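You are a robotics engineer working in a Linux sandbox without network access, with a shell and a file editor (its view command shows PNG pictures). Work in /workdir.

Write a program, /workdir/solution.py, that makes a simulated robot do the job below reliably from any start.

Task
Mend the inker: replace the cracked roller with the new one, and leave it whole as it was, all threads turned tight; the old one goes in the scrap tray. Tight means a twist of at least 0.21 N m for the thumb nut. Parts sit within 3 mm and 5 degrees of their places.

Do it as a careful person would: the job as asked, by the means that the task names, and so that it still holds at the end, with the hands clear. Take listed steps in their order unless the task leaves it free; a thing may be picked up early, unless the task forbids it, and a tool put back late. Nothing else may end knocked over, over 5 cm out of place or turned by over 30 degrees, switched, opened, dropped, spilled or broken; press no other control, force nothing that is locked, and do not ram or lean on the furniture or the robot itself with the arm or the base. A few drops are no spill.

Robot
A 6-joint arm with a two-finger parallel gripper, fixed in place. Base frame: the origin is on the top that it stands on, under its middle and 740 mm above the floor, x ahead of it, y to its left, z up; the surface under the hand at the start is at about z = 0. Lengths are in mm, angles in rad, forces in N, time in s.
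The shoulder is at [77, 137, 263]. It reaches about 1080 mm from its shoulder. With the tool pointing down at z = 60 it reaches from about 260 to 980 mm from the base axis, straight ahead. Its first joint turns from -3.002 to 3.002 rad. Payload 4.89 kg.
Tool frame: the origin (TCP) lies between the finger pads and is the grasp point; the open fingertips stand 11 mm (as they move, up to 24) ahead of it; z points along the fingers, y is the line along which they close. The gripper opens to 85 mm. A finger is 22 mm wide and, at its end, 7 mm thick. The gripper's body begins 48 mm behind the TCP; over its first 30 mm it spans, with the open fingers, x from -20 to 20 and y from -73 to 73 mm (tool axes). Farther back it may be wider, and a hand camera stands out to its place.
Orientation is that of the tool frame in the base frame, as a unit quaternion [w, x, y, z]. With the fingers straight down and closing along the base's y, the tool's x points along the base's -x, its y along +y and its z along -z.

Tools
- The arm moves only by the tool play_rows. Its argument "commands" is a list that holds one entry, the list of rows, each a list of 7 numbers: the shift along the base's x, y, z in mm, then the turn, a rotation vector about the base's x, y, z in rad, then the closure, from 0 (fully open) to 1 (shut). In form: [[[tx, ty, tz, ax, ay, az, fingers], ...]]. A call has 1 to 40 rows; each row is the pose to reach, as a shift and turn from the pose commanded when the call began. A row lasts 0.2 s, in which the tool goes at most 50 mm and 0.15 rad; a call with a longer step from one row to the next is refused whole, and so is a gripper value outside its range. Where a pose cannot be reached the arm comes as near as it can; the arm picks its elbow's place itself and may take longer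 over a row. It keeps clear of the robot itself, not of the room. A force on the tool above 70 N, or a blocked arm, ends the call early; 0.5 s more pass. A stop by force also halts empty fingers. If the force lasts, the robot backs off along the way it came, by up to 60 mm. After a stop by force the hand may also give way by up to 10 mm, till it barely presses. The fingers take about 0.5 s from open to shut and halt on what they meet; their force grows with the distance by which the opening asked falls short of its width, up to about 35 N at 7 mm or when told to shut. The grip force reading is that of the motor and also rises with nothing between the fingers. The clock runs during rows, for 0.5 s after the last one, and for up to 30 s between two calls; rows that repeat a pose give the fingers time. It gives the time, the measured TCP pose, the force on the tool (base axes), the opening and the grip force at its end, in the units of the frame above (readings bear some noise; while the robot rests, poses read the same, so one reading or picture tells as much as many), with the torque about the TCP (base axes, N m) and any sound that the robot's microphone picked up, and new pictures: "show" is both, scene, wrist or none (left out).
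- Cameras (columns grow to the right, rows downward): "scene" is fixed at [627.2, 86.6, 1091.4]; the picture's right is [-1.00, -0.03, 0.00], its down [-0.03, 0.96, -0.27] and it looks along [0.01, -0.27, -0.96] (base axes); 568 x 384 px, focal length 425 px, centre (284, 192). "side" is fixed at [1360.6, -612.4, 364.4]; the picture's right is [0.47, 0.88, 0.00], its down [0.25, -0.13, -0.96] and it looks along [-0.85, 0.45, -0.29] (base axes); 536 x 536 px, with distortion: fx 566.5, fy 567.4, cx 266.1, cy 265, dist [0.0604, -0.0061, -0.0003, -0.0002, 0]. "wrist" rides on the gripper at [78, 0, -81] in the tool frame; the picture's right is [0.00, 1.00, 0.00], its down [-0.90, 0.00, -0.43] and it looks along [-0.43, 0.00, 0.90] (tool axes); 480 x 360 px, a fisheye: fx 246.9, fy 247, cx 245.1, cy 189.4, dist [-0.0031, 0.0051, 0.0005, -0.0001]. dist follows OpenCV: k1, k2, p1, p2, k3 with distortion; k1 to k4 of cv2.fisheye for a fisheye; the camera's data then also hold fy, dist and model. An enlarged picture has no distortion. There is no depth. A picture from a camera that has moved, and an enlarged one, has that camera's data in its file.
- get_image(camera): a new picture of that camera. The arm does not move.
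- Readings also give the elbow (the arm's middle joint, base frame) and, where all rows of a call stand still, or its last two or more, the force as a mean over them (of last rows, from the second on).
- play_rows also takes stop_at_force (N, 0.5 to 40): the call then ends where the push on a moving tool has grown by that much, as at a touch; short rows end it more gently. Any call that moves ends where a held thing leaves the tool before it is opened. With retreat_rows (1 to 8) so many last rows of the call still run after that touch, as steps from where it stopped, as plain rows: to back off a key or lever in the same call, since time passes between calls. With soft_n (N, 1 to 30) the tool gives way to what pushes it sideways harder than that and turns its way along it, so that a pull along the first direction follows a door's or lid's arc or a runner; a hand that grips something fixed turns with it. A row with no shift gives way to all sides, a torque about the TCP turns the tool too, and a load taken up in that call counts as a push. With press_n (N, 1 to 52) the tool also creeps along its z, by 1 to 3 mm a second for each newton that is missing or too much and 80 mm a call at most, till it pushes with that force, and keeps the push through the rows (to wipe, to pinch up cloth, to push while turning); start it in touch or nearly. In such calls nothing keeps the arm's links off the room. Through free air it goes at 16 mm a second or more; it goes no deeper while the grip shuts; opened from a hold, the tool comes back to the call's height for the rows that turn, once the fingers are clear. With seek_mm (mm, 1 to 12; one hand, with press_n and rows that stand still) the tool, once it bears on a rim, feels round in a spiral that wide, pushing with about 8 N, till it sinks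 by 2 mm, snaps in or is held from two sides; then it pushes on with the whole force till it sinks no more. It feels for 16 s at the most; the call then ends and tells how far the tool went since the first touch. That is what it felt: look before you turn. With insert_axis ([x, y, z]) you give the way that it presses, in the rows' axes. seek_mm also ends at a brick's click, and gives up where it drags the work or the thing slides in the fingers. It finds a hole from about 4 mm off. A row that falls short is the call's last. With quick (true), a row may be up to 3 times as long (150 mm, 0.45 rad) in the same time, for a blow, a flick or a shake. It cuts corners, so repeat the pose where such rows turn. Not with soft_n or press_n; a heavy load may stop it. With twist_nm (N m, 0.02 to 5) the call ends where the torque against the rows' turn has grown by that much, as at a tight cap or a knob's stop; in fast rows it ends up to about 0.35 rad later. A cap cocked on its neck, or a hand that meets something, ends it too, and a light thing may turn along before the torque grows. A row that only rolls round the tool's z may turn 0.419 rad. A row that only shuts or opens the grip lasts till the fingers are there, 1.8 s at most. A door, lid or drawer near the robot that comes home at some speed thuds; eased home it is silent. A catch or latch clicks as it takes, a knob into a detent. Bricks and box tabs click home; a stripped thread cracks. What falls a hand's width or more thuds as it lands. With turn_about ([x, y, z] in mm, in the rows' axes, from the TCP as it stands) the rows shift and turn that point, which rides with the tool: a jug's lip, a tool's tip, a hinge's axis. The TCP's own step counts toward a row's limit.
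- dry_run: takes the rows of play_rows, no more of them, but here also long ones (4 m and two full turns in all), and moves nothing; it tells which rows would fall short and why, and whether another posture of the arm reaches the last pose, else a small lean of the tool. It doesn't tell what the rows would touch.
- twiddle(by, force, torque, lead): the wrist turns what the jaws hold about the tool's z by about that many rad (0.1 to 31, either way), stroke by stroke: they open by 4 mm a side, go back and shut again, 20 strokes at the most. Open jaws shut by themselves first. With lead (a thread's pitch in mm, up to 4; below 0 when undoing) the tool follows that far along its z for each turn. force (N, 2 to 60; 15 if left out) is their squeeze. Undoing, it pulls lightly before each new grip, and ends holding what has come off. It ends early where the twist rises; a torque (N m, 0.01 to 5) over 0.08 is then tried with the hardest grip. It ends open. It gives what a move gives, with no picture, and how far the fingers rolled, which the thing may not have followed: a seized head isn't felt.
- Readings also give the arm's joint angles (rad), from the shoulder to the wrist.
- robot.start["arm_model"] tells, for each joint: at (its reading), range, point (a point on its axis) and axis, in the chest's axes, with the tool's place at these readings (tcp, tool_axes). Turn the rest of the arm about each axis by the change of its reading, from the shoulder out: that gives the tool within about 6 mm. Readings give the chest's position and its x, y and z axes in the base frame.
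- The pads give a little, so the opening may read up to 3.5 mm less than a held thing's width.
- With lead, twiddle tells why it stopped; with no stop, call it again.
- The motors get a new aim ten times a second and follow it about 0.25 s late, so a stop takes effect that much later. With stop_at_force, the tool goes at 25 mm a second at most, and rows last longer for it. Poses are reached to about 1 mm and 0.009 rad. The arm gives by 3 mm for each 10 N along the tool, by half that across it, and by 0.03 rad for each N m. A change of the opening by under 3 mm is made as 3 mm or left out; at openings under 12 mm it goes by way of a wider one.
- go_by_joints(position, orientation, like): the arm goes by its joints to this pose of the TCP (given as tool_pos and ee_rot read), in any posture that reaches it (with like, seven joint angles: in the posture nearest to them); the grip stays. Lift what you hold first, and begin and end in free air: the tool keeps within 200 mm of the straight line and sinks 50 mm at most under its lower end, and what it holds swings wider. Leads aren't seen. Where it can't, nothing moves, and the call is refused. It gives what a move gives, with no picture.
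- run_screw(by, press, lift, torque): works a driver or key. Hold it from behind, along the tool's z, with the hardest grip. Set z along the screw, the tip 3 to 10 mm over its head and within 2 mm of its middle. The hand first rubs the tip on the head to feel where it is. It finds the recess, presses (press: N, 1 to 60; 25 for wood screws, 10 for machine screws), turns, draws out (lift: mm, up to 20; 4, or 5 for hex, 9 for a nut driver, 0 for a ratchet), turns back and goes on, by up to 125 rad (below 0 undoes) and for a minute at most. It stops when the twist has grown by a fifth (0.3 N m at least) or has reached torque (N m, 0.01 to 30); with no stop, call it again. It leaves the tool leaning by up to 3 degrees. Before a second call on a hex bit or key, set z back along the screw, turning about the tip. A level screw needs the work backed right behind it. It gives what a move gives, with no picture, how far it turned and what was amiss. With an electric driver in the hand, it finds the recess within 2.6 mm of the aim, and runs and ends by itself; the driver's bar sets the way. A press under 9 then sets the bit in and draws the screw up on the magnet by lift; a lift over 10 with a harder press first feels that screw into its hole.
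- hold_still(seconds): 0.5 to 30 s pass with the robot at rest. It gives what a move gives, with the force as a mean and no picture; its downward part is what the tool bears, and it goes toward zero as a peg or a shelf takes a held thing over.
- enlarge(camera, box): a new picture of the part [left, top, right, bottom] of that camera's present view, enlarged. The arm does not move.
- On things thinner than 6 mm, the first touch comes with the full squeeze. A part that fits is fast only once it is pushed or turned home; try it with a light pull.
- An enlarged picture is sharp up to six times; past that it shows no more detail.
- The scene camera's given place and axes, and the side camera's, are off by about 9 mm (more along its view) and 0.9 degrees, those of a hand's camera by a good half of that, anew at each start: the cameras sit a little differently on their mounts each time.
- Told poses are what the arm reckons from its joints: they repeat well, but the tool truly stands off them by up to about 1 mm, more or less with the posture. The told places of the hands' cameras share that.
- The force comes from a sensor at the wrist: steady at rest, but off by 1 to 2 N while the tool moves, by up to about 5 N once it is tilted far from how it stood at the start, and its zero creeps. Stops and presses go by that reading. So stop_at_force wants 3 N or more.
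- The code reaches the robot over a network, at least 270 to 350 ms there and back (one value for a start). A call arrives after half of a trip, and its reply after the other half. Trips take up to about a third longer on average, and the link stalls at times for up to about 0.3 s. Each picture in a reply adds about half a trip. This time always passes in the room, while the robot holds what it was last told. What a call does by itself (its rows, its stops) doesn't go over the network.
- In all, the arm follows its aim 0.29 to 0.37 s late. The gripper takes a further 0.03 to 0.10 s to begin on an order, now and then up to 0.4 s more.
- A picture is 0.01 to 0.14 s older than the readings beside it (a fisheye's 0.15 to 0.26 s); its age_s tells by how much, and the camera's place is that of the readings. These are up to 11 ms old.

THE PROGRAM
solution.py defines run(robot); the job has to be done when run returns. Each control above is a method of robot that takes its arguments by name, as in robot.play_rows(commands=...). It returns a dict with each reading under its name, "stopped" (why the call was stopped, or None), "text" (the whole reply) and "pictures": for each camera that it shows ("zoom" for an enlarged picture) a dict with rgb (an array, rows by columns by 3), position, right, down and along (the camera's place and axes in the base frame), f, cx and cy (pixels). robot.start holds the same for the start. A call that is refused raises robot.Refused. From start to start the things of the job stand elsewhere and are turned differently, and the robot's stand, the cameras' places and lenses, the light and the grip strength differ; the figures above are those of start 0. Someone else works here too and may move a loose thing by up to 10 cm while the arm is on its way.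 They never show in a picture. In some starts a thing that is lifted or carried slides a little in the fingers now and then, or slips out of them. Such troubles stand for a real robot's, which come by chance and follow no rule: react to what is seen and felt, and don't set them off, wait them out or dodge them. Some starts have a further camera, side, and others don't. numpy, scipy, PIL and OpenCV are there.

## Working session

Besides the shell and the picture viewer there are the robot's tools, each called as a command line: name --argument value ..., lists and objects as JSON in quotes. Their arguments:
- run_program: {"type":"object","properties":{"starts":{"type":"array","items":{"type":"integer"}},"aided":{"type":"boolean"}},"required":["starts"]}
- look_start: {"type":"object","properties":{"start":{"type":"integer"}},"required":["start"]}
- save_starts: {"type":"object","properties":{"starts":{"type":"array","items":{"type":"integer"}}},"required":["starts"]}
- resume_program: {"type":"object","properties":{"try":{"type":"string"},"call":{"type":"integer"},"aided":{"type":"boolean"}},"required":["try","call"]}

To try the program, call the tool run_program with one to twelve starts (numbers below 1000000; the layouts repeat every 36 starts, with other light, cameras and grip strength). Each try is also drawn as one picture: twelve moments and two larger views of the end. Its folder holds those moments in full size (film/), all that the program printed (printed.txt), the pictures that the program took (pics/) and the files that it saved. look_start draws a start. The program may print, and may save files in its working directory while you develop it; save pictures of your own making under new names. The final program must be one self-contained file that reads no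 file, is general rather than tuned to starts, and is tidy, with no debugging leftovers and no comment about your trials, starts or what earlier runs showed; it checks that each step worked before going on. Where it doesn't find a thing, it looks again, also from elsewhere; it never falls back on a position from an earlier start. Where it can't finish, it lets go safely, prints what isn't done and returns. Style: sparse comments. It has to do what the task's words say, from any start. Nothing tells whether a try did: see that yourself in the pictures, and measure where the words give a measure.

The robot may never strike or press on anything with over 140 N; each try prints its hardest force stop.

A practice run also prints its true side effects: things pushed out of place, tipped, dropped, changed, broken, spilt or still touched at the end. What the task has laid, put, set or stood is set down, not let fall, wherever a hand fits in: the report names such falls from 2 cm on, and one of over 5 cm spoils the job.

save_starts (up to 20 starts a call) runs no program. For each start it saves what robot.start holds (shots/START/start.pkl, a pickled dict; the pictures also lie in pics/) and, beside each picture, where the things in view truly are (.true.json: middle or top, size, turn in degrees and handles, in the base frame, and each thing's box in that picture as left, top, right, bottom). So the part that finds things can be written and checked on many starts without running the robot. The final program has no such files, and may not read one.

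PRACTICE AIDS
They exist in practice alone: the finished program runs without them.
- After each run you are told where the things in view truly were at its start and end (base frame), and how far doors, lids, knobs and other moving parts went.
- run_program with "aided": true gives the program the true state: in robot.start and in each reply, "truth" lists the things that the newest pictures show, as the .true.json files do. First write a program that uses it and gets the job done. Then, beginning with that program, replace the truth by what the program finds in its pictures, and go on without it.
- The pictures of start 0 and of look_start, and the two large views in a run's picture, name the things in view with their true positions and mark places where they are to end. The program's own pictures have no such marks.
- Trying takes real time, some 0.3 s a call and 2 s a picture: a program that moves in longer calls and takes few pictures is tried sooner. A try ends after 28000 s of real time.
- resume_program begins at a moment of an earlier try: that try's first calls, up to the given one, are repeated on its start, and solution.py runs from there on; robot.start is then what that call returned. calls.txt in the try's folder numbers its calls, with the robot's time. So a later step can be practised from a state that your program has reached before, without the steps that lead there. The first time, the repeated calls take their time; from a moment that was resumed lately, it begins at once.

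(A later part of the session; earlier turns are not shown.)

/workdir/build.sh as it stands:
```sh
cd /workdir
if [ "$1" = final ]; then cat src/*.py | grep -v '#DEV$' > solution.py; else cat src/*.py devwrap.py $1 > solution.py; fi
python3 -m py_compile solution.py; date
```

```bash
cd /workdir && cat src/a_geom.py src/b_model.py src/e_arm.py
```

```text
"""Replaces the inker's cracked roller: strip it, swap the roller, rebuild it, tighten the nuts."""
from functools import cached_property
from itertools import product

import cv2
import numpy as np
from scipy import ndimage
from scipy.spatial.transform import Rotation

PI = np.pi
UP = np.array([0.0, 0.0, 1.0])
EYE3 = np.eye(3)
FIXED = 1e-4


# ---------------------------------------------------------------- geometry

def wrap(a, period=2 * PI):
    return (a + period / 2) % period - period / 2


def unit(v):
    return v / (np.linalg.norm(v, axis=-1, keepdims=True) + 1e-12)


def frame(p=(0, 0, 0), turn=(0, 0, 0)):
    T = np.eye(4)
    T[:3, :3] = Rotation.from_rotvec(turn).as_matrix()
    T[:3, 3] = p
    return T


def frames(p, turn):
    T = np.tile(np.eye(4), (len(p), 1, 1))
    T[:, :3, :3] = Rotation.from_rotvec(turn).as_matrix()
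    T[:, :3, 3] = p
    return T


def flat(x, y, z, yaw=0.0):
    return frame((x, y, z), (0, 0, yaw))


def shifted(T, d):
    return frame(d) @ T


def inv(T):
    return np.linalg.inv(T)


def apply(T, P):
    return np.asarray(P, float) @ T[:3, :3].T + T[:3, 3]


def yaw_of(T):
    return np.arctan2(T[1, 0], T[0, 0])


def turn_between(A, B):
    """Rotation vector, in base axes, that takes frame A to frame B."""
    return Rotation.from_matrix(B[:3, :3] @ A[:3, :3].T).as_rotvec()


def grid(*axes):
    return np.stack(np.meshgrid(*axes, indexing="ij"), -1).reshape(-1, len(axes)).astype(float)


class Shape:
    """Boxes (middle, half sizes), rods (middle, axis, half length, radius) and bores along z."""

    def __init__(self, boxes=(), rods=(), bores=()):
        self.boxes = [(np.array(c, float), np.array(h, float)) for c, h in boxes]
        self.rods = [(np.array(c, float), a, h, r) for c, a, h, r in rods]
        self.bores = [(np.array(c, float), h, r) for c, h, r in bores]

    def hides(self, P, eye, grow=-0.25):
        """Which points the shape covers as seen from the eye; both in its own frame."""
        D = eye - P
        D = np.where(abs(D) < 1e-6, 1e-6, D)
        hidden = np.zeros(len(P), bool)
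        for c, h in self.boxes:
            a, b = (c - h - grow - P) / D, (c + h + grow - P) / D
            near, far = np.minimum(a, b).max(1), np.maximum(a, b).min(1)
            hidden |= np.maximum(near, 0) < np.minimum(far, 1)
        for c, k, h, r in self.rods:
            a, b = (c[k] - h - grow - P[:, k]) / D[:, k], (c[k] + h + grow - P[:, k]) / D[:, k]
            o, d = np.delete(P - c, k, 1), np.delete(D, k, 1)
            dd, od = (d * d).sum(1), (o * d).sum(1)
            root = np.sqrt(np.maximum(od ** 2 - dd * ((o * o).sum(1) - (r + grow) ** 2), 0))
            near = np.maximum((-od - root) / dd, np.minimum(a, b))
            far = np.minimum((-od + root) / dd, np.maximum(a, b))
            hidden |= np.maximum(near, 0) < np.minimum(far, 1)
        return hidden

    def outline(self, eye, step=3.0):
        """Points and tangents of the edges that show from the eye."""
        points, tangents = [], []

        def line(c, k, h):
            n = max(4, int(2 * h / step))
            points.append(c + np.outer(np.linspace(1.5 - h, h - 1.5, n), EYE3[k]))
            tangents.append(np.tile(EYE3[k], (n, 1)))

        def circle(c, k, r):
            a = np.linspace(0, 2 * PI, max(16, int(2 * PI * r / step)), endpoint=False)[:, None]
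            u, v = EYE3[(k + 1) % 3], EYE3[(k + 2) % 3]
            points.append(c + r * (np.cos(a) * u + np.sin(a) * v))
            tangents.append(np.cos(a) * v - np.sin(a) * u)

        for c, h in self.boxes:
            for k in np.flatnonzero(h > 5):
                i, j = (k + 1) % 3, (k + 2) % 3
                for si, sj in ((1, 1), (1, -1), (-1, 1), (-1, -1)):
                    e = c + si * h[i] * EYE3[i] + sj * h[j] * EYE3[j]
                    if si * (eye[i] - e[i]) > 0 or sj * (eye[j] - e[j]) > 0:
                        line(e, k, h[k])
        for c, k, h, r in self.rods:
            out = (eye - c) * (1 - EYE3[k])
            cos = r / max(np.linalg.norm(out), 1e-6)
            for s in (1, -1):
                circle(c + s * h * EYE3[k], k, r)
                if cos < 1 and h > 4:
                    side = s * np.sqrt(1 - cos ** 2) * np.cross(EYE3[k], unit(out))
                    line(c + r * (cos * unit(out) + side), k, h)
        for c, h, r in self.bores:
            circle(c + np.sign(eye[2] - c[2]) * h * UP, 2, r)
        P, D = np.concatenate(points), np.concatenate(tangents)
        shown = ~self.hides(P, eye, -0.05)
        return P[shown], D[shown]

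    @cached_property
    def cloud(self):
        """Points all over the surface, at most 3 mm apart."""
        def ticks(h):
            return np.linspace(-h, h, int(h / 1.5) + 2)

        points = []
        for c, h in self.boxes:
            P = grid(*map(ticks, h))
            points.append(c + P[(abs(P) > h - 1e-6).any(1)])
        for c, k, h, r in self.rods:
            a, s, q = grid(ticks(PI * r) / r, ticks(h), ticks(r / 2) + r / 2).T
            skin = (abs(s) > h - 1e-6) | (q > r - 1e-6)
            points.append(c + np.roll(np.column_stack([s, q * np.cos(a), q * np.sin(a)]), k, 1)[skin])
        return np.concatenate(points)

    def clearance(self, P):
        """The least distance from the boxes to any of the points; below zero inside."""
        return min((abs(P - c) - h).max(1).min() for c, h in self.boxes) if len(P) else 99.0


# ---------------------------------------------------------------- the things
# Inker frame: origin on the table under the rider, x toward the finger guard, y along the rollers.
# A long part has its length along its own x.

class Kind:
    """A sort of part: its shape and colour, the half sizes of its body, and the ways it can lie."""

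    def __init__(self, form, colour, half, shape, grip_at=0.0):
        self.form, self.colour, self.shape, self.grip_at = form, colour, shape, grip_at
        self.half = np.array(half, float)
        self.width = 2 * self.half[1]
        self.reach, self.foot = shape.cloud[:, 0].max(), -shape.cloud[:, 2].min()
        heights = (self.foot, *self.half[[1, 2, 1]]) if shape.bores else (self.foot,)
        self.lies = [frame((0, 0, h - self.foot), (i * PI / 2, 0, 0)) for i, h in enumerate(heights)]


def roller(colour, radius):
    rods = [((0, 0, 0), 0, h, r) for h, r in ((78, radius), (80, radius - 2), (87.5, 9.5), (109.5, 5.6))]
    return Kind("rod", colour, (80, radius, radius), Shape(rods=rods))


def bar(colour, half, holes, grip_at):
    bores = [((x, 0, 0), half[2], 3.9) for x in (holes, -holes)]
    return Kind("bar", colour, half, Shape([((0, 0, 0), half)], bores=bores), grip_at)


STUD_X, WALL_Y, WALL_TOP, STUD_TOP, PITCH = 66.0, 96.0, 74.0, 96.0, 1.0
CLEAR_Z = 118.0
TIGHT = 0.33
CAMERA_DOWN, CAMERA_UP = -0.61, 0.96
NUT = Kind("disc", "yellow", (13.7, 13.7, 5), Shape(
    rods=[((0, 0, 0), 2, 5, 13.7), ((0, 0, -6.5), 2, 1.5, 7)], bores=[((0, 0, -1.5), 6.5, 3.4)]))
GUARD = bar("yellow", (110, 11, 3), WALL_Y, 0.0)
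KEEPER = bar("steel", (78, 7.9, 4.5), STUD_X, -23.0)
RIDER, DAMPER = roller("copper", 14.8), roller("red", 19)
CRACKED, NEW = roller("slate", 19.2), roller("blue", 19)
TRAY = Kind("bar", "red", (134, 49, 8), Shape(
    [((0, 0, -20), (131, 46, 2))] + [((0, y, -7), (135, 2, 15)) for y in (48, -48)]
    + [((x, 0, -7), (2, 50, 15)) for x in (133, -133)]))
CRADLE = Kind("bar", "wood", (108, 60, 4), Shape(
    [((0, 0, 0), (108, 60, 4))] + [((x, 0, 19), (7, 60, 15)) for x in (96, -96)]))
BODY = Shape(
    [((0, 0, 5), (80, 115, 5))] + [((0, s * 127, 2), (12, 12, 2)) for s in (1, -1)]
    + [((x, y, 42), (h, 7, 32)) for y in (WALL_Y, -WALL_Y)
       for x, h in ((56.5, 21.5), (14.5, 8.5), (-14.5, 8.5), (-56.5, 21.5))]
    + [((x, y, 10 + h), (6, 7, h)) for y in (WALL_Y, -WALL_Y) for x, h in ((29, 13.5), (0, 22.5), (-29, 13.5))],
    [((x, y, 74 + h), 2, h, 3) for y in (WALL_Y, -WALL_Y) for x, h in ((STUD_X, 11), (-STUD_X, 4))])
SEATS = {
    "first thumb nut": (NUT, flat(STUD_X, -WALL_Y, 97)),
    "second thumb nut": (NUT, flat(STUD_X, WALL_Y, 97)),
    "finger guard": (GUARD, flat(STUD_X, 0, 86, PI / 2)),
    "first keeper bar": (KEEPER, flat(0, -WALL_Y, 78.5)),
    "second keeper bar": (KEEPER, flat(0, WALL_Y, 78.5)),
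    "copper rider": (RIDER, flat(0, 0, 60.3, PI / 2)),
    "cracked roller": (CRACKED, flat(29, 0, 42, PI / 2)),
    "damper roller": (DAMPER, flat(-29, 0, 42, PI / 2)),
}
INKER_PAINT = {
    "yellow": grid((59, 73), np.linspace(-104, 104, 9), (89,)),
    "copper": grid((-8, 8), np.linspace(-73, 73, 6), (71,)),
    "red": grid((-40, -32), np.linspace(-70, 70, 5), (58,)),
    "green": grid((-70,), np.linspace(-60, 60, 4), (10,)),
}


def tip_reach(gap):
    """How far the fingertips stand ahead of the TCP at this opening."""
    return float(np.interp(gap, (0, 16, 28, 38, 50, 68, 85), (24.3, 24.5, 24.1, 23.0, 21.2, 17.0, 11.0)))


def hand_shape(gap, with_camera=True):
    tip, boxes = tip_reach(gap), []
    for s in (1, -1):
        for wide, thick, low, high in ((11, 7.5, 0, 19), (12.5, 15, 19, 41), (19, 35, 41, 62)):
            boxes.append(((0, s * (gap + thick) / 2, tip - (low + high) / 2), (wide, thick / 2, (high - low) / 2)))
        inner, outer = 0.3 * gap, 61 + 0.15 * gap
        boxes.append(((0, s * (inner + outer) / 2, tip - 87), (20, (outer - inner) / 2, 25)))
    boxes.append(((0, 0, -110), (33, 40, 44)))
    if with_camera:
        boxes += [((72, 0, -100), (36, 28, 40)), ((0, 0, -220), (48, 48, 66))]
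    return Shape(boxes)


# ---------------------------------------------------------------- the arm

class Lost(Exception):
    """The held part has left the fingers."""


class Stuck(Exception):
    """A step cannot be done."""


def closure(gap):
    return float(np.clip(1 - gap / 85, 0, 1))


def pointing_down(p, yaw):
    return flat(*p, yaw) @ frame(turn=(PI, 0, 0))


class Arm:
    WRIST_END = 2.9

    def __init__(self, robot):
        self.robot, self.closure, self.holding = robot, 0.0, None
        self.read(robot.start)
        self.aim = self.pose
        model = robot.start["arm_model"]
        self.base = np.add(robot.start["chest position"], model["point"][0])[:2]
        self.offset = np.subtract(model["tcp"], model["point"][0]) @ model["axis"][1]
        self.lens = View(robot.start["pictures"]["wrist"])
        self.camera = inv(self.pose) @ self.lens.told
        self.sightings, self.mount = [self.camera], np.eye(4)

    def read(self, reply):
        w, x, y, z = reply["ee_rot"]
        self.pose = frame(reply["tool_pos"], Rotation.from_quat([x, y, z, w]).as_rotvec())
        self.force = np.array(reply.get("mean force", reply["ft_force"]), float)
        self.twist, self.gap = reply["ft_torque"][2], reply["finger_gap"]
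        self.joints, self.stopped = reply["joint angles"], reply["stopped"]

    def swing(self, T):
        """The first joint's angle for this tool pose."""
        d = apply(T, (0, 0, -242))[:2] - self.base
        return np.arctan2(d[1], d[0]) - np.arcsin(np.clip(self.offset / np.hypot(*d), -1, 1))

    def wrist(self, T):
        """The last joint's angle for this tool pose."""
        return wrap(self.swing(T) + PI - yaw_of(T))

    def yaw_for(self, p, wrist):
        return self.swing(pointing_down(p, 0)) + PI - wrist

    def row(self, start, T):
        return [*(T[:3, 3] - start[:3, 3]), *turn_between(start, T), self.closure]

    def play(self, rows, **options):
        """Runs the rows; tells whether something stopped them."""
        self.read(self.robot.play_rows(commands=[np.round(rows, 5).tolist()], **options))
        p = self.aim[:3, 3] + rows[-1][:3]
        self.aim = frame(p, rows[-1][3:6]) @ frame(-self.aim[:3, 3]) @ self.aim
        lag = self.pose[:3, 3] - p
        if self.stopped or np.linalg.norm(lag) > 8 or np.linalg.norm(turn_between(self.aim, self.pose)) > 0.06:
            self.aim = self.pose
        elif "press_n" in options:
            self.aim = shifted(self.aim, (lag[2] - 0.3 * options["press_n"]) * UP)
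        elif np.linalg.norm(rows[-1][:3]) > 8:
            self.aim = shifted(self.aim, 0.3 * lag)
        if self.holding and (self.gap < self.holding - 5 or "left the tool" in (self.stopped or "")):
            self.holding = None
            raise Lost()
        return bool(self.stopped)

    def path(self, targets, pace):
        """Poses a row apart through the targets, turning the way round that the wrist allows."""
        poses, A = [], self.aim
        for B in targets:
            yaw = wrap(self.swing(B) - self.swing(A)) - self.wrist(B) + self.wrist(A)
            tilt, shift = turn_between(A, flat(0, 0, 0, -yaw) @ B), B[:3, 3] - A[:3, 3]
            n = int(np.ceil(max(np.linalg.norm(shift) / pace, (abs(yaw) + np.linalg.norm(tilt)) / 0.14, 1e-6)))
            for s in np.arange(1, n + 1) / n:
                T = flat(0, 0, 0, s * yaw) @ frame(turn=s * tilt) @ A
                T[:3, 3] = A[:3, 3] + s * shift
                poses.append(T)
            A = B
        return poses

    def move(self, *targets, gap=None, pace=42.0, rest=0, **options):
        if gap is not None:
            self.closure = closure(gap)
        poses = self.path(targets, pace)
        poses += poses[-1:] * rest
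        rows = []
        for i, T in enumerate(poses):
            rows.append(self.row(self.aim, T))
            if i == len(poses) - 1 or len(rows) == 40 or np.linalg.norm(rows[-1][3:6]) > 2.9:
                if self.play(rows, **options):
                    return True
                rows = []
        return False

    def raised(self, rise):
        return shifted(self.aim, rise * UP)

    def way(self, T, height):
        """Up to that height, across, and down to T."""
        return [shifted(P, UP * max(0.0, height - P[2, 3])) for P in (self.aim, T)] + [T]

    def travel(self, T, height=CLEAR_Z + 25, **options):
        if self.move(*self.way(T, height), **options):
            raise Stuck("the arm was stopped on its way: " + self.stopped)

    def feel(self, T, pace=4.0, force=5.0, **options):
        """Moves toward T till something is touched; gives how far short it ended."""
        for _ in range(3):
            before = self.pose[:3, 3]
            touched = self.move(T, pace=pace, stop_at_force=force, **options)
            short = np.linalg.norm(T[:3, 3] - self.pose[:3, 3]) if touched else 0.0
            if short < 4 or np.linalg.norm(self.pose[:3, 3] - before) < 1.5:
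                break
            pace = min(pace, 2.0)
        return short

    def line_up(self, T, within, tries):
        """Works off the error that a move to T has left across the table."""
        for _ in range(tries):
            error = (T[:3, 3] - self.pose[:3, 3]) * (1, 1, 0)
            if abs(error).max() < within:
                return
            lead = self.aim[:3, 3] - T[:3, 3] + np.where(abs(error) < within, 0, 0.6 * error)
            self.move(shifted(T, np.clip(lead, -0.9, 0.9)))

    def roll_rows(self, angle, step=0.41, rise=0.0):
        """Rows that turn the upright tool about the vertical."""
        n = int(abs(angle) / step) + 1
        return [[0, 0, rise, 0, 0, angle * i / n, self.closure] for i in range(1, n + 1)]

    def fingers(self, gap):
        self.closure = closure(gap)
        self.play([[0] * 6 + [self.closure]] * 2)

    def reaches(self, *targets):
        poses = self.path(targets, 40)
        rows = np.array([self.row(self.aim, T) for T in poses[::-1][::1 + len(poses) // 40][::-1]])
        for before, turn in zip(rows[:, 3:6], rows[1:, 3:6]):
            if np.linalg.norm(turn - before) > PI:
                turn -= 2 * PI * unit(turn)
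        return "fall short" not in self.robot.dry_run(commands=[np.round(rows, 5).tolist()])["text"]

    def look(self, around=None, margin=12):
        """A wrist picture, enlarged on the given points if there are any."""
        if around is None:
            picture = self.robot.get_image(camera="wrist")["pictures"]["wrist"]
        else:
            uv = self.lens.pixels(apply(inv(self.pose @ self.camera @ self.mount), around))
            limit = np.array([(45, 0), self.lens.size - (45, 15)])
            low = np.clip(uv.min(0) - margin, limit[0], limit[1] - 70)
            high = np.clip(uv.max(0) + margin, low + 70, limit[1])
            box = [int(v) for v in (*low, *high)]
            picture = self.robot.enlarge(camera="wrist", box=box)["pictures"]["zoom"]
        view = View(picture, self.mount)
        if len(self.sightings) < 8:
            self.sightings.append(inv(self.pose) @ view.told)
            turn = Rotation.from_matrix([T[:3, :3] for T in self.sightings]).mean().as_rotvec()
            self.camera = frame(np.mean(self.sightings, axis=0)[:3, 3], turn)
        self.pose = view.told @ inv(self.camera)
        view.hand = [(hand_shape(self.gap, with_camera=False), self.pose)]
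        return view
```

```bash
cd /workdir && cat src/f_bench.py; cat devwrap.py; cat lg.sh
```

```text
# ---------------------------------------------------------------- knowing where things are

class Part:
    def __init__(self, name, kind, seat=None):
        self.name, self.kind, self.seat, self.pose = name, kind, seat, seat
        self.untouched = seat is not None

    @property
    def cloud(self):
        return apply(self.pose, self.kind.shape.cloud)

    def off(self, T):
        """How far each of its two ends is from where it would be at pose T, in base axes."""
        ends = [(self.kind.half[0], 0, 0), (-self.kind.half[0], 0, 0)]
        return apply(upright(self.kind, self.pose, T), ends) - apply(T, ends)

    def seated(self):
        level = upright(self.kind, self.pose, self.seat)[2, 2] > 0.99
        return level and bool((abs(self.off(self.seat)) < (2.8, 2.8, 4.5)).all())


class Bench:
    """What stands on the table, as the cameras show it."""
    CELL, CORNER, CELLS = 4.0, np.array([-80.0, -640.0]), (130, 320)

    def __init__(self, arm):
        self.arm, self.inker, self.parts = arm, None, {}
        self.held, self.grip, self.bare = None, None, np.zeros(self.CELLS, bool)

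    def things(self, but=None):
        return [(BODY, self.inker)] + [(p.kind.shape, p.pose) for p in self.parts.values()
                                       if p is not but and p is not self.held and p.pose is not None]

    def cloud(self, but=None):
        return np.vstack([apply(T, shape.cloud) for shape, T in self.things(but)])

    def near(self, part):
        return [(shape, T) for shape, T in self.things(part) if np.linalg.norm(T[:2, 3] - part.pose[:2, 3]) < 280]

    def over_inker(self, x, y, z, yaw):
        T = self.inker @ pointing_down((x, y, z), yaw)
        return T if abs(self.arm.wrist(T)) < 2.75 else T @ flat(0, 0, 0, PI)

    def look(self, around=None):
        view = self.arm.look(around)
        if self.held:
            kind = self.held.kind
            slices = [((x, 0, 0), (kind.reach / 4, *kind.half[1:] + 1)) for x in np.arange(-3, 4, 2) * kind.reach / 4]
            view.hand.append((Shape(slices), self.arm.pose @ self.grip))
        return view

    def find_inker(self):
        arm, robot = self.arm, self.arm.robot
        views = [View(picture) for picture in robot.start["pictures"].values()]
        high = pointing_down((*arm.pose[:2, 3], 400), yaw_of(arm.pose))
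        for swing in (0.0, 0.6, -0.6, -1.2, 1.2, 0.0):
            score, self.inker = max((spot_inker(view) for view in views), key=lambda found: found[0])
            if score > 0.55:
                arm.travel(self.over_inker(60, 0, 380, 0), 380)
                score, self.inker = spot_inker(arm.look())
                if score > 0.65:
                    return
            arm.travel(flat(*arm.base, 0, swing) @ flat(*-arm.base, 0) @ high, 400)
            views = [View(robot.get_image(camera="scene")["pictures"]["scene"]), arm.look()]
        raise Stuck("the inker was not found")

    def measure_inker(self):
        """Fits the inker's pose and the wrist camera's mounting together, from several sides."""
        arm, views = self.arm, []
        model = [(kind.shape, T) for kind, T in SEATS.values()] + [(BODY, np.eye(4))]
        for place in ((60, 0, 380, 0), (0, 0, 180, PI), (STUD_X, 0, 150, PI / 2),
                      (10, WALL_Y, 135, 0), (10, -WALL_Y, 135, 0)):
            arm.travel(self.over_inker(*place), rest=1)
            views.append(arm.look(apply(self.inker, BODY.cloud)))
        random, best = np.random.default_rng(0), (0.0, None, None)
        for attempt in range(12):
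            guess = frame(random.normal(size=3) * min(attempt, 5))

            def layout(x):
                inker, mount = self.inker @ flat(x[6], x[7], 0, x[8]), guess @ frame(x[:3], x[3:6])
                return [(shape, inker @ T) for shape, T in model], [view.told @ mount for view in views]

            x, on_edge = fit_edges(views, layout, (5, 5, 7, 0.01, 0.01, 0.01, 10, 10, 0.03),
                                   (14, 10, 7, 5, 3, 2, 1.2, 0.8))
            if on_edge.mean() > best[0]:
                best = on_edge.mean(), layout(x)[0][-1][1], inv(views[0].told) @ views[0].pose
            if best[0] > 0.7:
                break
        if best[0] < 0.5:
            raise Stuck("the inker could not be measured")
        _, self.inker, arm.mount = best
        log('calib',attempt,best[0],ps(self.inker),ps(arm.mount)) #DEV
        for name, (kind, T) in SEATS.items():
            seat = self.inker @ T
            if abs(arm.wrist(seat @ frame(turn=(PI, 0, 0)))) > 2.5:
                seat = seat @ flat(0, 0, 0, PI)
            self.parts[name] = Part(name, kind, seat)
        for name, kind in (("scrap tray", TRAY), ("cradle", CRADLE), ("new roller", NEW)):
            self.parts[name] = Part(name, kind)
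        self.parts["new roller"].seat = self.parts["cracked roller"].seat

    def survey(self, y=0.0):
        """Looks over the table from above: where it is bare, and where the loose things are."""
        height, gap = (230, None) if self.held else (360, 85)
        self.arm.travel(self.reachable(self.over_inker(60, y, height, 0)), CLEAR_Z + 40, gap=gap)
        view = self.look()
        cells = grid(*map(np.arange, self.CELLS)) * self.CELL + self.CORNER
        uv = view.project(apply(self.inker, np.column_stack([cells, np.zeros(len(cells))])))
        shown = sample(cv2.erode(view.clear, np.ones((15, 15))), uv) > 0.5
        self.bare.flat[shown] = sample(bare_table(view), uv[shown]) > 0.5
        for name in ("scrap tray", "cradle", "new roller"):
            part = self.parts[name]
            if part is not self.held and not (part.kind is NEW and part.pose is not None and part.seated()):
                ground = Ground(self.cloud(part) if part.kind is NEW else np.zeros((1, 3)))
                found = search(part.kind, [view], ground, self.inker[:3, 3], 650)
                part.pose = found[0][1] if found and found[0][0] > 0.35 else None
                log('survey',name,found and found[0][0],found and ps(found[0][1])) #DEV

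    def reachable(self, T):
        """A viewing pose near T that lies well within the arm's range."""
        d = T[:2, 3] - self.arm.base
        p = (*self.arm.base + unit(d) * np.clip(np.hypot(*d), 330, 960 - 0.5 * T[2, 3]), T[2, 3])
        wrist = self.arm.wrist(pointing_down(p, yaw_of(T)))
        return pointing_down(p, self.arm.yaw_for(p, np.clip(wrist, -2.7, 2.7)))

    def sight(self, part, views):
        """Corrects the part's pose if the pictures, the last one too, show it about where it was."""
        kind, near = part.kind, self.near(part)
        level, turn = flat(*part.pose[:2, 3], kind.foot, yaw_of(part.pose)), 2 / kind.half[0]
        steps = grid(np.arange(-16, 17, 4), np.arange(-15, 16, 3), (0,), (0,), (0,), np.arange(-4, 5, 2) * turn)
        poses, spread = level @ frames(steps[:, :3], steps[:, 3:]), np.array([3, 2, 0, 0, 0, turn])
        lies = [inv(level) @ part.pose] + (kind.lies[:2] if part.pose[2, 3] < 20 and part.pose[2, 2] < 0.98 else [])
        starts = [anneal(lambda P, size: match(kind, views, P @ lie, size), poses, spread, keep=3)[0][1] @ lie
                  for lie in lies]
        sigma = (3, 3, 2.5, max(0.03, turn) if kind.shape.bores else FIXED, max(0.03, turn), 0.03)
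        merit, T = best_fits(kind, views, [part.pose] + starts, sigma, near)[0]
        log('sight',part.name,merit,ps(T),TRUE(part,T)) #DEV
        if merit < 1.0:
            return False
        part.pose = upright(kind, T, level)
        level = flat(*T[:2, 3], kind.foot, yaw_of(part.pose))
        for lie in kind.lies:
            if abs(part.off(level @ lie)).max() < 7 and part.pose[:3, 2] @ (level @ lie)[:3, 2] > 0.93:
                T, on_edge = refine(kind, views, level, (3, 3, FIXED, FIXED, FIXED, 0.03), near, lie)
                if merit_of(kind, views, T, on_edge) > merit - 0.2:
                    part.pose = T
                log('  level',merit_of(kind, views, T, on_edge),ps(T),TRUE(part,T)) #DEV
        return True

    def hunt(self, part, last, attempt, ruled_out):
        """Looks for a missing part from two places; gives its likeliest pose, or None."""
        x, y = apply(inv(self.inker), last[:3, 3])[:2]
        places = ((np.clip(x, 0, 160), y, 240), (70, 0, 380), (70, -280, 330), (70, 280, 330), (-90, 0, 330))
        (x, y, z), views = places[attempt % 5], []
        for side in (-1, 1):
            self.arm.travel(self.reachable(self.over_inker(x + 20 * side, y + 70 * side, z, 0)), 240, gap=85)
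            views.append(self.look())
        return self.pick_out(part, views, *((last, 240) if attempt == 0 else (self.inker, 700)), ruled_out)

    def pick_out(self, part, views, middle, radius, ruled_out):
        kind = part.kind
        taken = [p.pose for p in self.parts.values() if p is not part and p.kind is kind and p.pose is not None]
        found = [T for score, T in search(kind, views, Ground(self.cloud(part)), middle[:3, 3], radius)
                 if score > 0.25 and all(np.linalg.norm(T[:3, 3] - P[:3, 3]) > 14 for P in taken + ruled_out)]
        tilt = 4 / kind.half[0]
        fits = best_fits(kind, views, found[:10], (4, 4, 4, 0.2 if kind.shape.bores else FIXED, tilt, 0.05),
                         self.things(part))
        for m, T in fits[:3]: log('hunt',part.name,m,ps(T),TRUE(part,T)) #DEV
        return upright(kind, fits[0][1], flat(0, 0, 0, yaw_of(middle))) if fits and fits[0][0] > 0.7 else None

    def measure_grip(self):
        """Sees how the held part sits in the fingers, and so where it is."""
        arm, part = self.arm, self.held
        kind = part.kind
        view = arm.look(apply(arm.pose @ self.grip, kind.shape.cloud), margin=20)
        pads = flat(0, 0, tip_reach(kind.width) - 3)
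        steps = grid(np.arange(-24, 25, 4), (0,), np.arange(-4, 11, 2), (0,), np.arange(-0.6, 0.61, 0.05), (0,))
        poses = arm.pose @ pads @ frames(steps[:, :3], steps[:, 3:]) @ inv(pads) @ self.grip
        found = anneal(lambda P, size: match(kind, [view], P, 0.4 * size), poses,
                       np.array([2, 0.3, 1.5, 0, 0.03, 0.003]), keep=4)
        sigma = (3, 0.7, 3, 0.02 if kind.shape.bores else FIXED, 0.06, 0.01)
        merit, T = best_fits(kind, [view], (arm.pose @ self.grip, found[0][1], found[1][1]), sigma)[0]
        log('grip',part.name,merit,ps(frame(turn=(PI,0,0))@inv(arm.pose)@T),TRUE(part,T)) #DEV
        if merit > 0.7:
            self.grip = inv(arm.pose) @ T
        part.pose = arm.pose @ self.grip


# ---- dev wrapper
import pickle as _pk, time as _tm, traceback as _tb
_run=run
_LOG=[]
def log(*a):
    with open('log.txt','a') as f: print(f'[{len(_LOG)}]',*[np.round(x,2).tolist() if isinstance(x,np.ndarray) else round(float(x),2) if isinstance(x,(float,np.floating)) else x for x in a],file=f)
def ps(T): return f'({T[0,3]:.1f},{T[1,3]:.1f},{T[2,3]:.1f} y{np.degrees(yaw_of(T)):.1f} p{np.degrees(np.arcsin(T[2,0])):.1f} r{np.degrees(np.arcsin(np.clip(T[2,1],-1,1))):.1f}{" FLIP" if T[2,2]<-.2 else ""})'
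class _Rec:
    def __init__(s,r): s._r=r; s.start=r.start; s.Refused=r.Refused; s.truth=r.start.get('truth',[])
    def __getattr__(s,n):
        def f(**k):
            r=getattr(s._r,n)(**k)
            if r.get('pictures'): s.truth=r.get('truth',[])
            q=dict(r); q['pictures']={c:{**p,'rgb':cv2.imencode('.png',np.asarray(p['rgb'],np.uint8))[1]} for c,p in (r.get('pictures') or {}).items()}
            _LOG.append((n,k,q))
            extra=[l for l in r['text'].split('\n') if not l.startswith(('time','tool_pos','ee_rot','ft_','mean force','finger_gap','grasp_force','joint','elbow','chest','taken','stops so far')) and 'changed by as much' not in l]
            if extra and n not in('enlarge','get_image'): log('  !',n,' | '.join(extra)[:260])
            return r
        return f
def run(robot):
    global REC
    REC=_Rec(robot); t=_tm.process_time()
    try: DEV(REC)
    except Exception: log(_tb.format_exc()); raise
    finally:
        log('cpu',_tm.process_time()-t)
        _pk.dump((robot.start,_LOG),open('rec.pkl','wb'))
DEV=_run
def TRUE(part,T):
    c=[t for t in REC.truth if part.name.endswith(t['name']) and 'centre' in t]
    if not c: return ''
    p=apply(T,(0,0,-1.5 if part.kind is NUT else 0))
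    t=min(c,key=lambda t:np.linalg.norm(p-t['centre']))
    return f"ERR {(p-t['centre']).round(1).tolist()} t{t['tilt']}"
d=${1:-$(ls -d runs/*|tail -1)}
sed 's/-0\.0\b/0/g;s/\b0\.0\b/0/g;s/, /,/g;s/thumb //;s/ bar//;s/; the commanded pose.*//;s/play_rows //' $d/log.txt | grep -v -E 'every row is in reach|hardest at [0-9]+ N$' | cut -c1-${2:-150}
```

```bash
cd /workdir && cat src/c_view.py src/d_search.py; sh build.sh; nproc
```

```text
# ---------------------------------------------------------------- pictures

def sample(image, uv):
    """Bilinear values of an image at pixel positions of any shape."""
    n = uv.size // 2
    m = np.zeros((-(-max(n, 1) // 1024) * 1024, 2), np.float32)
    m[:n] = np.clip(uv.reshape(-1, 2), -9, 9999)
    got = cv2.remap(image, m.reshape(-1, 1024, 2), None, cv2.INTER_LINEAR, borderMode=cv2.BORDER_REPLICATE)
    return got.reshape(len(m), -1)[:n].reshape(uv.shape[:-1] + image.shape[2:])


# Hue and its tolerance in degrees, then the saturations between which the colour begins to count.
COLOURS = {"yellow": (49, 9, 0.25, 0.42), "wood": (34, 8, 0.25, 0.4), "copper": (25, 9, 0.25, 0.42),
           "red": (1, 11, 0.22, 0.38), "blue": (220, 13, 0.42, 0.56), "green": (145, 35, 0.07, 0.16),
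           "slate": (218, 35, 0.05, 0.13)}


def ramp(x, low, high):
    return np.clip((x - low) / (high - low), 0, 1)


class View:
    """A picture with its camera. Mount corrects the camera's told pose; hand lists what blocks it."""

    def __init__(self, picture, mount=np.eye(4), hand=()):
        self.rgb = np.ascontiguousarray(picture["rgb"], dtype=np.uint8)
        axes = np.column_stack([picture["right"], picture["down"], picture["along"]])
        self.told = frame(picture["position"], Rotation.from_matrix(axes).as_rotvec())
        self.pose = self.told @ mount
        self.f = np.array([picture["f"], picture.get("fy") or picture["f"]], float)
        self.centre = np.array([picture["cx"], picture["cy"]], float) - 0.5
        self.model, self.dist = picture.get("model"), picture.get("dist")
        self.size = np.array(self.rgb.shape[1::-1])
        self.hand, self.maps = list(hand), {}
        lab = cv2.cvtColor(self.rgb.astype(np.float32) / 255, cv2.COLOR_RGB2Lab)
        self.lab = cv2.GaussianBlur(lab, (0, 0), 0.6)

    @property
    def eye(self):
        return self.pose[:3, 3]

    @cached_property
    def hsv(self):
        """Hue, saturation and value, white-balanced on the picture's bright greys."""
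        rgb = cv2.GaussianBlur(self.rgb.astype(np.float32) / 255, (0, 0), 0.7)
        value = rgb.max(2)
        grey = (rgb.min(2) > 0.78 * value) & (value > 0.6 * np.percentile(value, 95))
        if grey.mean() > 0.04:
            white = np.median(rgb[grey], axis=0)
            rgb *= white.mean() / white
        return cv2.cvtColor(rgb, cv2.COLOR_RGB2HSV)

    @cached_property
    def clear(self):
        """1 where the picture shows the room, 0 where it shows the hand or nothing."""
        uv = grid(np.arange(self.size[1]), np.arange(self.size[0]))[:, ::-1]
        mask = self.inside(uv).reshape(self.rgb.shape[:2]).astype(np.float32)
        for shape, T in self.hand:
            for c, h in shape.boxes:
                corners = self.project(apply(T, c + h * grid(*[(-1, 1)] * 3)))
                cv2.fillConvexPoly(mask, cv2.convexHull(np.clip(corners, -9000, 9000).astype(np.int32)), 0)
        return mask

    def likeness(self, colour):
        if colour not in self.maps:
            h, s, v = cv2.split(self.hsv)
            if colour == "steel":
                like = ramp(s, 0.24, 0.14) * ramp(v, 0.15, 0.28) * (1 - self.likeness("green"))
            else:
                hue, spread, low, high = COLOURS[colour]
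                like = ramp(abs(wrap(h - hue, 360)), 1.6 * spread, 0.8 * spread) * ramp(s, low, high)
                like *= ramp(v, 0.05, 0.12) * (ramp(s, 0.55, 0.42) if colour == "slate" else 1)
            self.maps[colour] = like.astype(np.float32)
        return self.maps[colour]

    def pixels(self, C):
        """Pixel positions of points given in the camera's frame."""
        if self.model == "fisheye":
            r = np.hypot(C[..., 0], C[..., 1]) + 1e-9
            t = np.arctan2(r, C[..., 2])
            k, t2 = self.dist, t * t
            xy = C[..., :2] * (t * (1 + t2 * (k[0] + t2 * (k[1] + t2 * (k[2] + t2 * k[3])))) / r)[..., None]
        else:
            xy = C[..., :2] / np.maximum(C[..., 2:], 1.0)
            if self.dist is not None:
                r2 = np.minimum((xy ** 2).sum(-1, keepdims=True), 1.5)
                xy = xy * (1 + r2 * (self.dist[0] + r2 * self.dist[1]))
        return xy * self.f + self.centre

    def project(self, P):
        return self.pixels(apply(inv(self.pose), P))

    def inside(self, uv, margin=2):
        ok = ((uv >= margin) & (uv <= self.size - 1 - margin)).all(-1)
        if self.model == "fisheye":
            ok &= np.linalg.norm((uv - self.centre) / self.f, axis=-1) < 1.04
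        return ok

    def hidden(self, P, blockers=()):
        hidden = np.zeros(len(P), bool)
        for shape, T in self.hand + list(blockers):
            back = inv(T)
            hidden |= shape.hides(apply(back, P), apply(back, self.eye))
        return hidden


def visible_outline(shape, T, view, blockers=(), step=3.0):
    P, D = shape.outline(apply(inv(T), view.eye), step)
    world = apply(T, P)
    ok = view.inside(view.project(world)) & ~view.hidden(world, blockers)
    return P[ok], D[ok]


def edges_near(view, uv, normal, reach):
    """Offsets along the normals, in pixels, of the four strongest edges in reach, and their strengths."""
    s = np.arange(-np.ceil(reach) - 2, np.ceil(reach) + 2.1, 0.5)
    along = normal[:, ::-1] * [1, -1]
    line = uv[:, None] + normal[:, None] * s[:, None]
    profile = sum(sample(view.lab, line + t * along[:, None]) for t in (-1.5, 0, 1.5)) / 3
    g = np.linalg.norm(profile[:, 2:] - profile[:, :-2], axis=-1)
    g = ndimage.gaussian_filter1d(g, 0.8, axis=1)
    a, b, c = g[:, :-2], g[:, 1:-1], g[:, 2:]
    peaks = np.where((b > a) & (b >= c) & (b > 1.0) & (b > 0.2 * b.max(1, keepdims=True)), b, 0)
    offset = s[2:-2] + 0.25 * (a - c) / np.minimum(a - 2 * b + c, -1e-6)
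    best = np.argsort(-peaks, axis=1)[:, :4]
    strength = np.take_along_axis(peaks, best, 1)
    return np.where(strength > 0, np.take_along_axis(offset, best, 1), 1e3), strength


def fit_edges(views, layout, sigma, reaches, blockers=()):
    """Fits the numbers x, with prior spread sigma, of layout(x) -> (shapes with poses, camera poses).

    Gives x and, for each point of the outline, whether it lies on an edge of its picture.
    """
    sigma = np.asarray(sigma, float)
    x, on_edge = np.zeros(len(sigma)), np.zeros(1)
    for reach in reaches:
        items, cameras = layout(x)
        sets = []
        for v, view in enumerate(views):
            view.pose = cameras[v]
            for i, (shape, T) in enumerate(items):
                P, D = visible_outline(shape, T, view, items[:i] + items[i + 1:] + list(blockers))
                if len(P) < 4:
                    continue
                uv = view.project(apply(T, P))
                normal = unit(view.project(apply(T, P + 0.2 * D)) - uv)[:, ::-1] * [1, -1]
                scale = view.f[0] / np.median(np.linalg.norm(apply(T, P) - view.eye, axis=1))
                span = max(2.0, reach * scale)
                sets.append((v, i, P, uv, normal, np.full(len(P), span), *edges_near(view, uv, normal, span)))
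        if not sets:
            return x, np.zeros(1)
        span, found, strength = (np.concatenate([s[k] for s in sets]) for k in (5, 6, 7))
        merit = np.sqrt(strength / (strength.max(1, keepdims=True) + 2))

        def moved(x):
            items, cameras = layout(x)
            backs = [inv(c) for c in cameras]
            return np.concatenate([((views[v].pixels(apply(backs[v] @ items[i][1], P)) - uv) * normal).sum(1)
                                   for v, i, P, uv, normal, *_ in sets])

        J = np.column_stack([moved(x + 0.01 * step) / 0.01 for step in np.diag(sigma)])
        d = np.zeros(len(x))
        for width in (0.7, 0.7, 0.5, 0.5, 0.35, 0.35, 0.3):
            miss = found - (J @ d)[:, None]
            weights = merit * np.exp(-0.5 * (miss / (width * span[:, None])) ** 2)
            pick = weights.argmax(1)[:, None]
            miss, w = np.take_along_axis(miss, pick, 1)[:, 0], np.take_along_axis(weights, pick, 1)[:, 0]
            w = w / (0.5 * span) ** 2
            d += np.linalg.solve(J.T @ (J * w[:, None]) + np.eye(len(x)), J.T @ (w * miss) - x / sigma - d)
        x = x + d * sigma
        on_edge = abs(miss) < 0.5 * span
    for view, camera in zip(views, layout(x)[1]):
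        view.pose = camera
    return x, on_edge


def anneal(score, poses, spread, rounds=6, keep=12):
    """Improves the best distinct poses by ever smaller random steps; gives (score, pose), best first.

    score(poses, coarseness) rates poses; spread holds the first steps along and about a pose's own axes.
    """
    random = np.random.default_rng(0)
    rated = np.concatenate([score(poses[i:i + 8000], 1.0) for i in range(0, len(poses), 8000)])
    order, best = np.argsort(-rated)[:4000], []
    while len(order) and len(best) < keep:
        T = poses[order[0]]
        best.append(T)
        apart = np.linalg.norm(poses[order, :3, 3] - T[:3, 3], axis=1) > 2 * max(spread[:3])
        turned = abs(poses[order, :3, 0] @ T[:3, 0]) < np.cos(3 * max(spread[3:]) + 0.01)
        order = order[apart | turned]
    best = np.array(best)
    for size in np.geomspace(1, 0.15, rounds):
        steps = random.normal(size=(120, 6)) * spread * size
        steps[0] = 0
        tried = best[:, None] @ frames(steps[:, :3], steps[:, 3:])
        rated = score(tried.reshape(-1, 4, 4), size).reshape(len(best), -1)
        best = tried[np.arange(len(best)), rated.argmax(1)]
    return sorted(zip(rated.max(1), best), key=lambda pair: -pair[0])


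def spot_inker(view):
    """The inker's rough pose from the colours of its parts, and how well they match."""
    def score(poses, _):
        total = 0
        for colour, P in INKER_PAINT.items():
            uv = view.project(P @ poses[:, :3, :3].transpose(0, 2, 1) + poses[:, None, :3, 3])
            like = (sample(view.likeness(colour), uv) * view.inside(uv)).mean(1)
            total = total + like * (0.1 if colour == "green" else 0.3)
        return total

    P = grid(np.arange(-1000, 1000, 7), np.arange(-1000, 1000, 7), (72,))
    uv = view.project(P)
    copper = cv2.dilate(view.likeness("copper"), np.ones((3, 3)))
    P = P[view.inside(uv) & (sample(copper, uv) > 0.5) & (np.hypot(P[:, 0], P[:, 1]) < 1000)]
    if not len(P):
        return 0.0, None
    i, yaw = grid(np.arange(0, len(P), 1 + len(P) // 4000), np.arange(0, 2 * PI, 0.12)).T
    poses = frames(P[i.astype(int)] * [1, 1, 0], np.outer(yaw, UP))
    return anneal(score, poses, np.array([5, 5, 0, 0, 0, 0.05]))[0]


def dot(a, b):
    return (a * b).sum(-1, keepdims=True)


def silhouette(kind, poses, eye):
    """For each pose: points on the body's silhouette, their outward directions and their weights."""
    c, x, y, z = (poses[:, None, :3, k] for k in (3, 0, 1, 2))
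    hx, hy, hz = kind.half
    ray = unit(eye - c)
    if kind.form == "disc":
        a = np.linspace(0, 2 * PI, 16, endpoint=False)[:, None]
        side = unit(np.cross(ray, (1, 0, 0)))
        out = np.cos(a) * side + np.sin(a) * np.cross(ray, side)
        return c + hx * unit(out - dot(out, z) * z) + hz * np.sign(dot(out, z)) * z, out, np.ones(16)

    def support(d):
        return hy * d if kind.form == "rod" else hy * np.sign(dot(d, y)) * y + hz * np.sign(dot(d, z)) * z

    side = unit(np.cross(x, ray))
    toward = np.cross(side, x)
    along, left = grid(np.linspace(5 - hx, hx - 5, 9), (1, -1)).T[:, :, None]
    flanks = c + along * x + left * support(side)
    end, off = grid((1, -1), (1, -1)).T[:, :, None]
    ends = c + end * hx * x
    ray = unit(eye - ends)
    out = unit(end * (x - dot(x, ray) * ray))
    ends = ends + 0.7 * (off * dot(support(side), side) * side
                         + np.sign(dot(out, toward)) * dot(support(toward), toward) * toward)
    return np.hstack([flanks, ends]), np.hstack([left * side, out]), np.array([1.0] * 18 + [2.0] * 4)


def match(kind, views, poses, coarseness=0.15):
    """How well each pose fits the pictures, 0 to 1: the kind's colour inside, something else outside."""
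    total, seen = 0.0, 0.0
    for view in views:
        P, out, weight = silhouette(kind, poses, view.eye)
        pixel = np.linalg.norm(P - view.eye, axis=-1, keepdims=True) / view.f[0]
        off = np.maximum(max(1 + 4 * coarseness, 0.08 * kind.half[1]), 1.4 * pixel)
        inner, outer = P - np.minimum(off, 0.8 * kind.half[1]) * out, P + off * out
        for c, h, r in kind.shape.bores:
            middle, x, z = (poses[:, None, :3, k] for k in (3, 0, 2))
            mouth = middle + c[0] * x + (c[2] + h * np.sign(dot(view.eye - middle, z))) * z
            inner = np.hstack([inner, mouth + (r + 4) * x, mouth - (r + 4) * x])
            outer, weight = np.hstack([outer, mouth, mouth]), np.append(weight, (2, 2))
        inner, outer = view.project(inner), view.project(outer)
        step = np.linalg.norm(sample(view.lab, inner) - sample(view.lab, outer), axis=-1)
        edge, like = step / (step + 5), view.likeness(kind.colour)
        if kind.colour not in ("steel", "slate"):
            edge = 0.4 * edge + 0.6 * (1 - sample(like, outer))
        weight = weight / weight.sum() * sample(view.clear, inner) * sample(view.clear, outer)
        total, seen = total + (weight * edge * sample(like, inner)).sum(1), seen + weight.sum(1)
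    return total / np.maximum(seen, 0.35 + 0.35 * len(views))


class Ground:
    """The height of known things over the table, for working out how a loose part would lie."""
    CELL, SPAN = 4.0, 1300.0

    def __init__(self, cloud):
        self.height = np.zeros((int(2 * self.SPAN / self.CELL) + 1,) * 2)
        np.maximum.at(self.height, self.cells(cloud), cloud[:, 2])

    def cells(self, P):
        ij = np.rint((np.clip(P[..., :2], -self.SPAN, self.SPAN) + self.SPAN) / self.CELL).astype(int)
        return ij[..., 0], ij[..., 1]

    def resting(self, kind, xy, yaw):
        s = np.linspace(-1, 1, 21) * (kind.reach - 2)
        thick = np.where(abs(s) <= kind.half[0], kind.foot, 6.0)
        axis = np.column_stack([np.cos(yaw), np.sin(yaw)])
        floor = self.height[self.cells(xy[:, None] + s[:, None] * axis[:, None])] + thick
        z, slope = floor.max(1), np.zeros(len(xy))
        for m in np.outer(np.geomspace(0.04, 0.8, 14), (1, -1)).ravel():
            lower = (floor - m * s).max(1)
            slope = np.where(lower < z - 0.2, m, slope)
            z = np.minimum(z, lower)
        tilt = frames(np.zeros((len(z), 3)), np.outer(-np.arctan(slope), EYE3[1]))
        return frames(np.column_stack([xy, z]), np.outer(yaw, UP)) @ tilt


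def upright(kind, T, like):
    """The pose that looks the same as T, with its axes nearest to those of like."""
    x, z = T[:3, 0], T[:3, 2]
    if kind.form == "disc":
        x = np.cross(like[:3, 2], z)
        x = unit(x if np.linalg.norm(x) > 0.25 else like[:3, 0] - (like[:3, 0] @ z) * z)
    elif kind.form == "rod":
        z = unit(like[:3, 2] - (like[:3, 2] @ x) * x)
    else:
        z = z * np.copysign(1, z @ like[:3, 2])
    x, T = x * np.copysign(1, x @ like[:3, 0]), T.copy()
    T[:3, :3] = np.column_stack([x, np.cross(z, x), z])
    return T


def refine(kind, views, T, sigma, blockers=(), lie=np.eye(4)):
    """Moves T so that the edges of the part, lying that way in it, fall on those of the pictures."""
    cameras = [view.pose for view in views]
    x, on_edge = fit_edges(views, lambda x: ([(kind.shape, T @ frame(x[:3], x[3:]) @ lie)], cameras),
                           sigma, (3.5, 2, 1.2, 0.8), blockers)
    return T @ frame(x[:3], x[3:]) @ lie, on_edge


def merit_of(kind, views, T, on_edge, others=()):
    """Up to 2: how well a pose's colours and edges agree with the pictures, less for lying inside other things."""
    score, sunk = match(kind, views[-1:], T[None], 0.05)[0], 0.0
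    for shape, pose in others:
        core = apply(inv(pose) @ T, 0.4 * kind.shape.cloud[::5])
        sunk += shape.hides(core, core + 0.01).mean()
    return score + min(on_edge.mean(), 3 * score) - sunk


def best_fits(kind, views, starts, sigma, blockers=()):
    """Refines the poses, a nut's either way up; gives (merit, pose), best first."""
    flips, fits = [frame(turn=(a, 0, 0)) for a in ((0, PI) if kind.form == "disc" else (0,))], []
    for start in starts:
        T, on_edge = max((refine(kind, views, start, sigma, blockers, flip) for flip in flips),
                         key=lambda fit: (fit[1] - 0.6).sum())
        fits.append((merit_of(kind, views, T, on_edge, blockers), T))
    return sorted(fits, key=lambda fit: -fit[0])


def search(kind, views, ground, middle, radius):
    """The best matches, as (score, pose), for a part that lies within radius of middle."""
    ticks = np.arange(-radius, radius + 1, 4.0 if kind.half[1] < 15 else 0.4 * kind.half[1])
    xy = grid(ticks, ticks)
    xy = xy[np.hypot(*xy.T) <= radius] + middle[:2]
    likely = np.zeros(len(xy), bool)
    for view in views:
        like = view.likeness(kind.colour) * view.clear
        window = np.ones((int(1.25 * kind.width * view.f[0] / view.eye[2]) | 1,) * 2)
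        if kind.colour == "steel":
            relief = cv2.morphologyEx(cv2.GaussianBlur(view.lab[..., 0], (0, 0), 1), cv2.MORPH_GRADIENT, window)
            like = like * (relief > 6)
        elif kind in (TRAY, CRADLE):
            like = cv2.morphologyEx(like, cv2.MORPH_CLOSE, window)
        for z in (0, 30, 60, 90):
            near = ndimage.maximum_filter(ground.height, int(kind.reach / 2))[ground.cells(xy)] >= z - 25
            uv = view.project(np.column_stack([xy, np.full(len(xy), z + kind.foot)]))
            likely |= near & (sample(like, uv) > 0.5)
    if not likely.any():
        return []
    turn, free = 4 / kind.half[0], float(len(views) > 1)
    i, yaw = grid(np.flatnonzero(likely), np.arange(0, PI, max(0.085, 1.5 * turn))).T
    poses = ground.resting(kind, xy[i.astype(int)], yaw)
    spread = np.array([5, 3, 4 * free, (0.15 if kind.shape.bores else 0) * free, turn * free, turn])
    found = [(score, T @ lie) for lie in kind.lies[:2]
             for score, T in anneal(lambda P, size: match(kind, views, P @ lie, size), poses, spread, rounds=9)]
    return sorted(found, key=lambda pair: -pair[0])


def bare_table(view):
    """Mask of the picture's largest smooth, pale region: the table top where nothing lies."""
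    soft = cv2.GaussianBlur(view.lab, (0, 0), 1.2)
    slope = np.linalg.norm(np.hypot(*np.gradient(soft, axis=(0, 1))), axis=2)
    plain = (slope < 1.3) & (view.hsv[..., 1] < 0.16) & (view.clear > 0.5)
    plain &= soft[..., 0] > 0.6 * np.percentile(soft[..., 0], 85)
    labels, _ = ndimage.label(ndimage.binary_opening(plain, iterations=2))
    table = labels == 1 + np.bincount(labels.ravel(), minlength=2)[1:].argmax()
    holes, _ = ndimage.label(~table)
    stain = np.bincount(holes.ravel())[holes] < 90
    return (table | stain).astype(np.float32)
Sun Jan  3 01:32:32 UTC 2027
2
```

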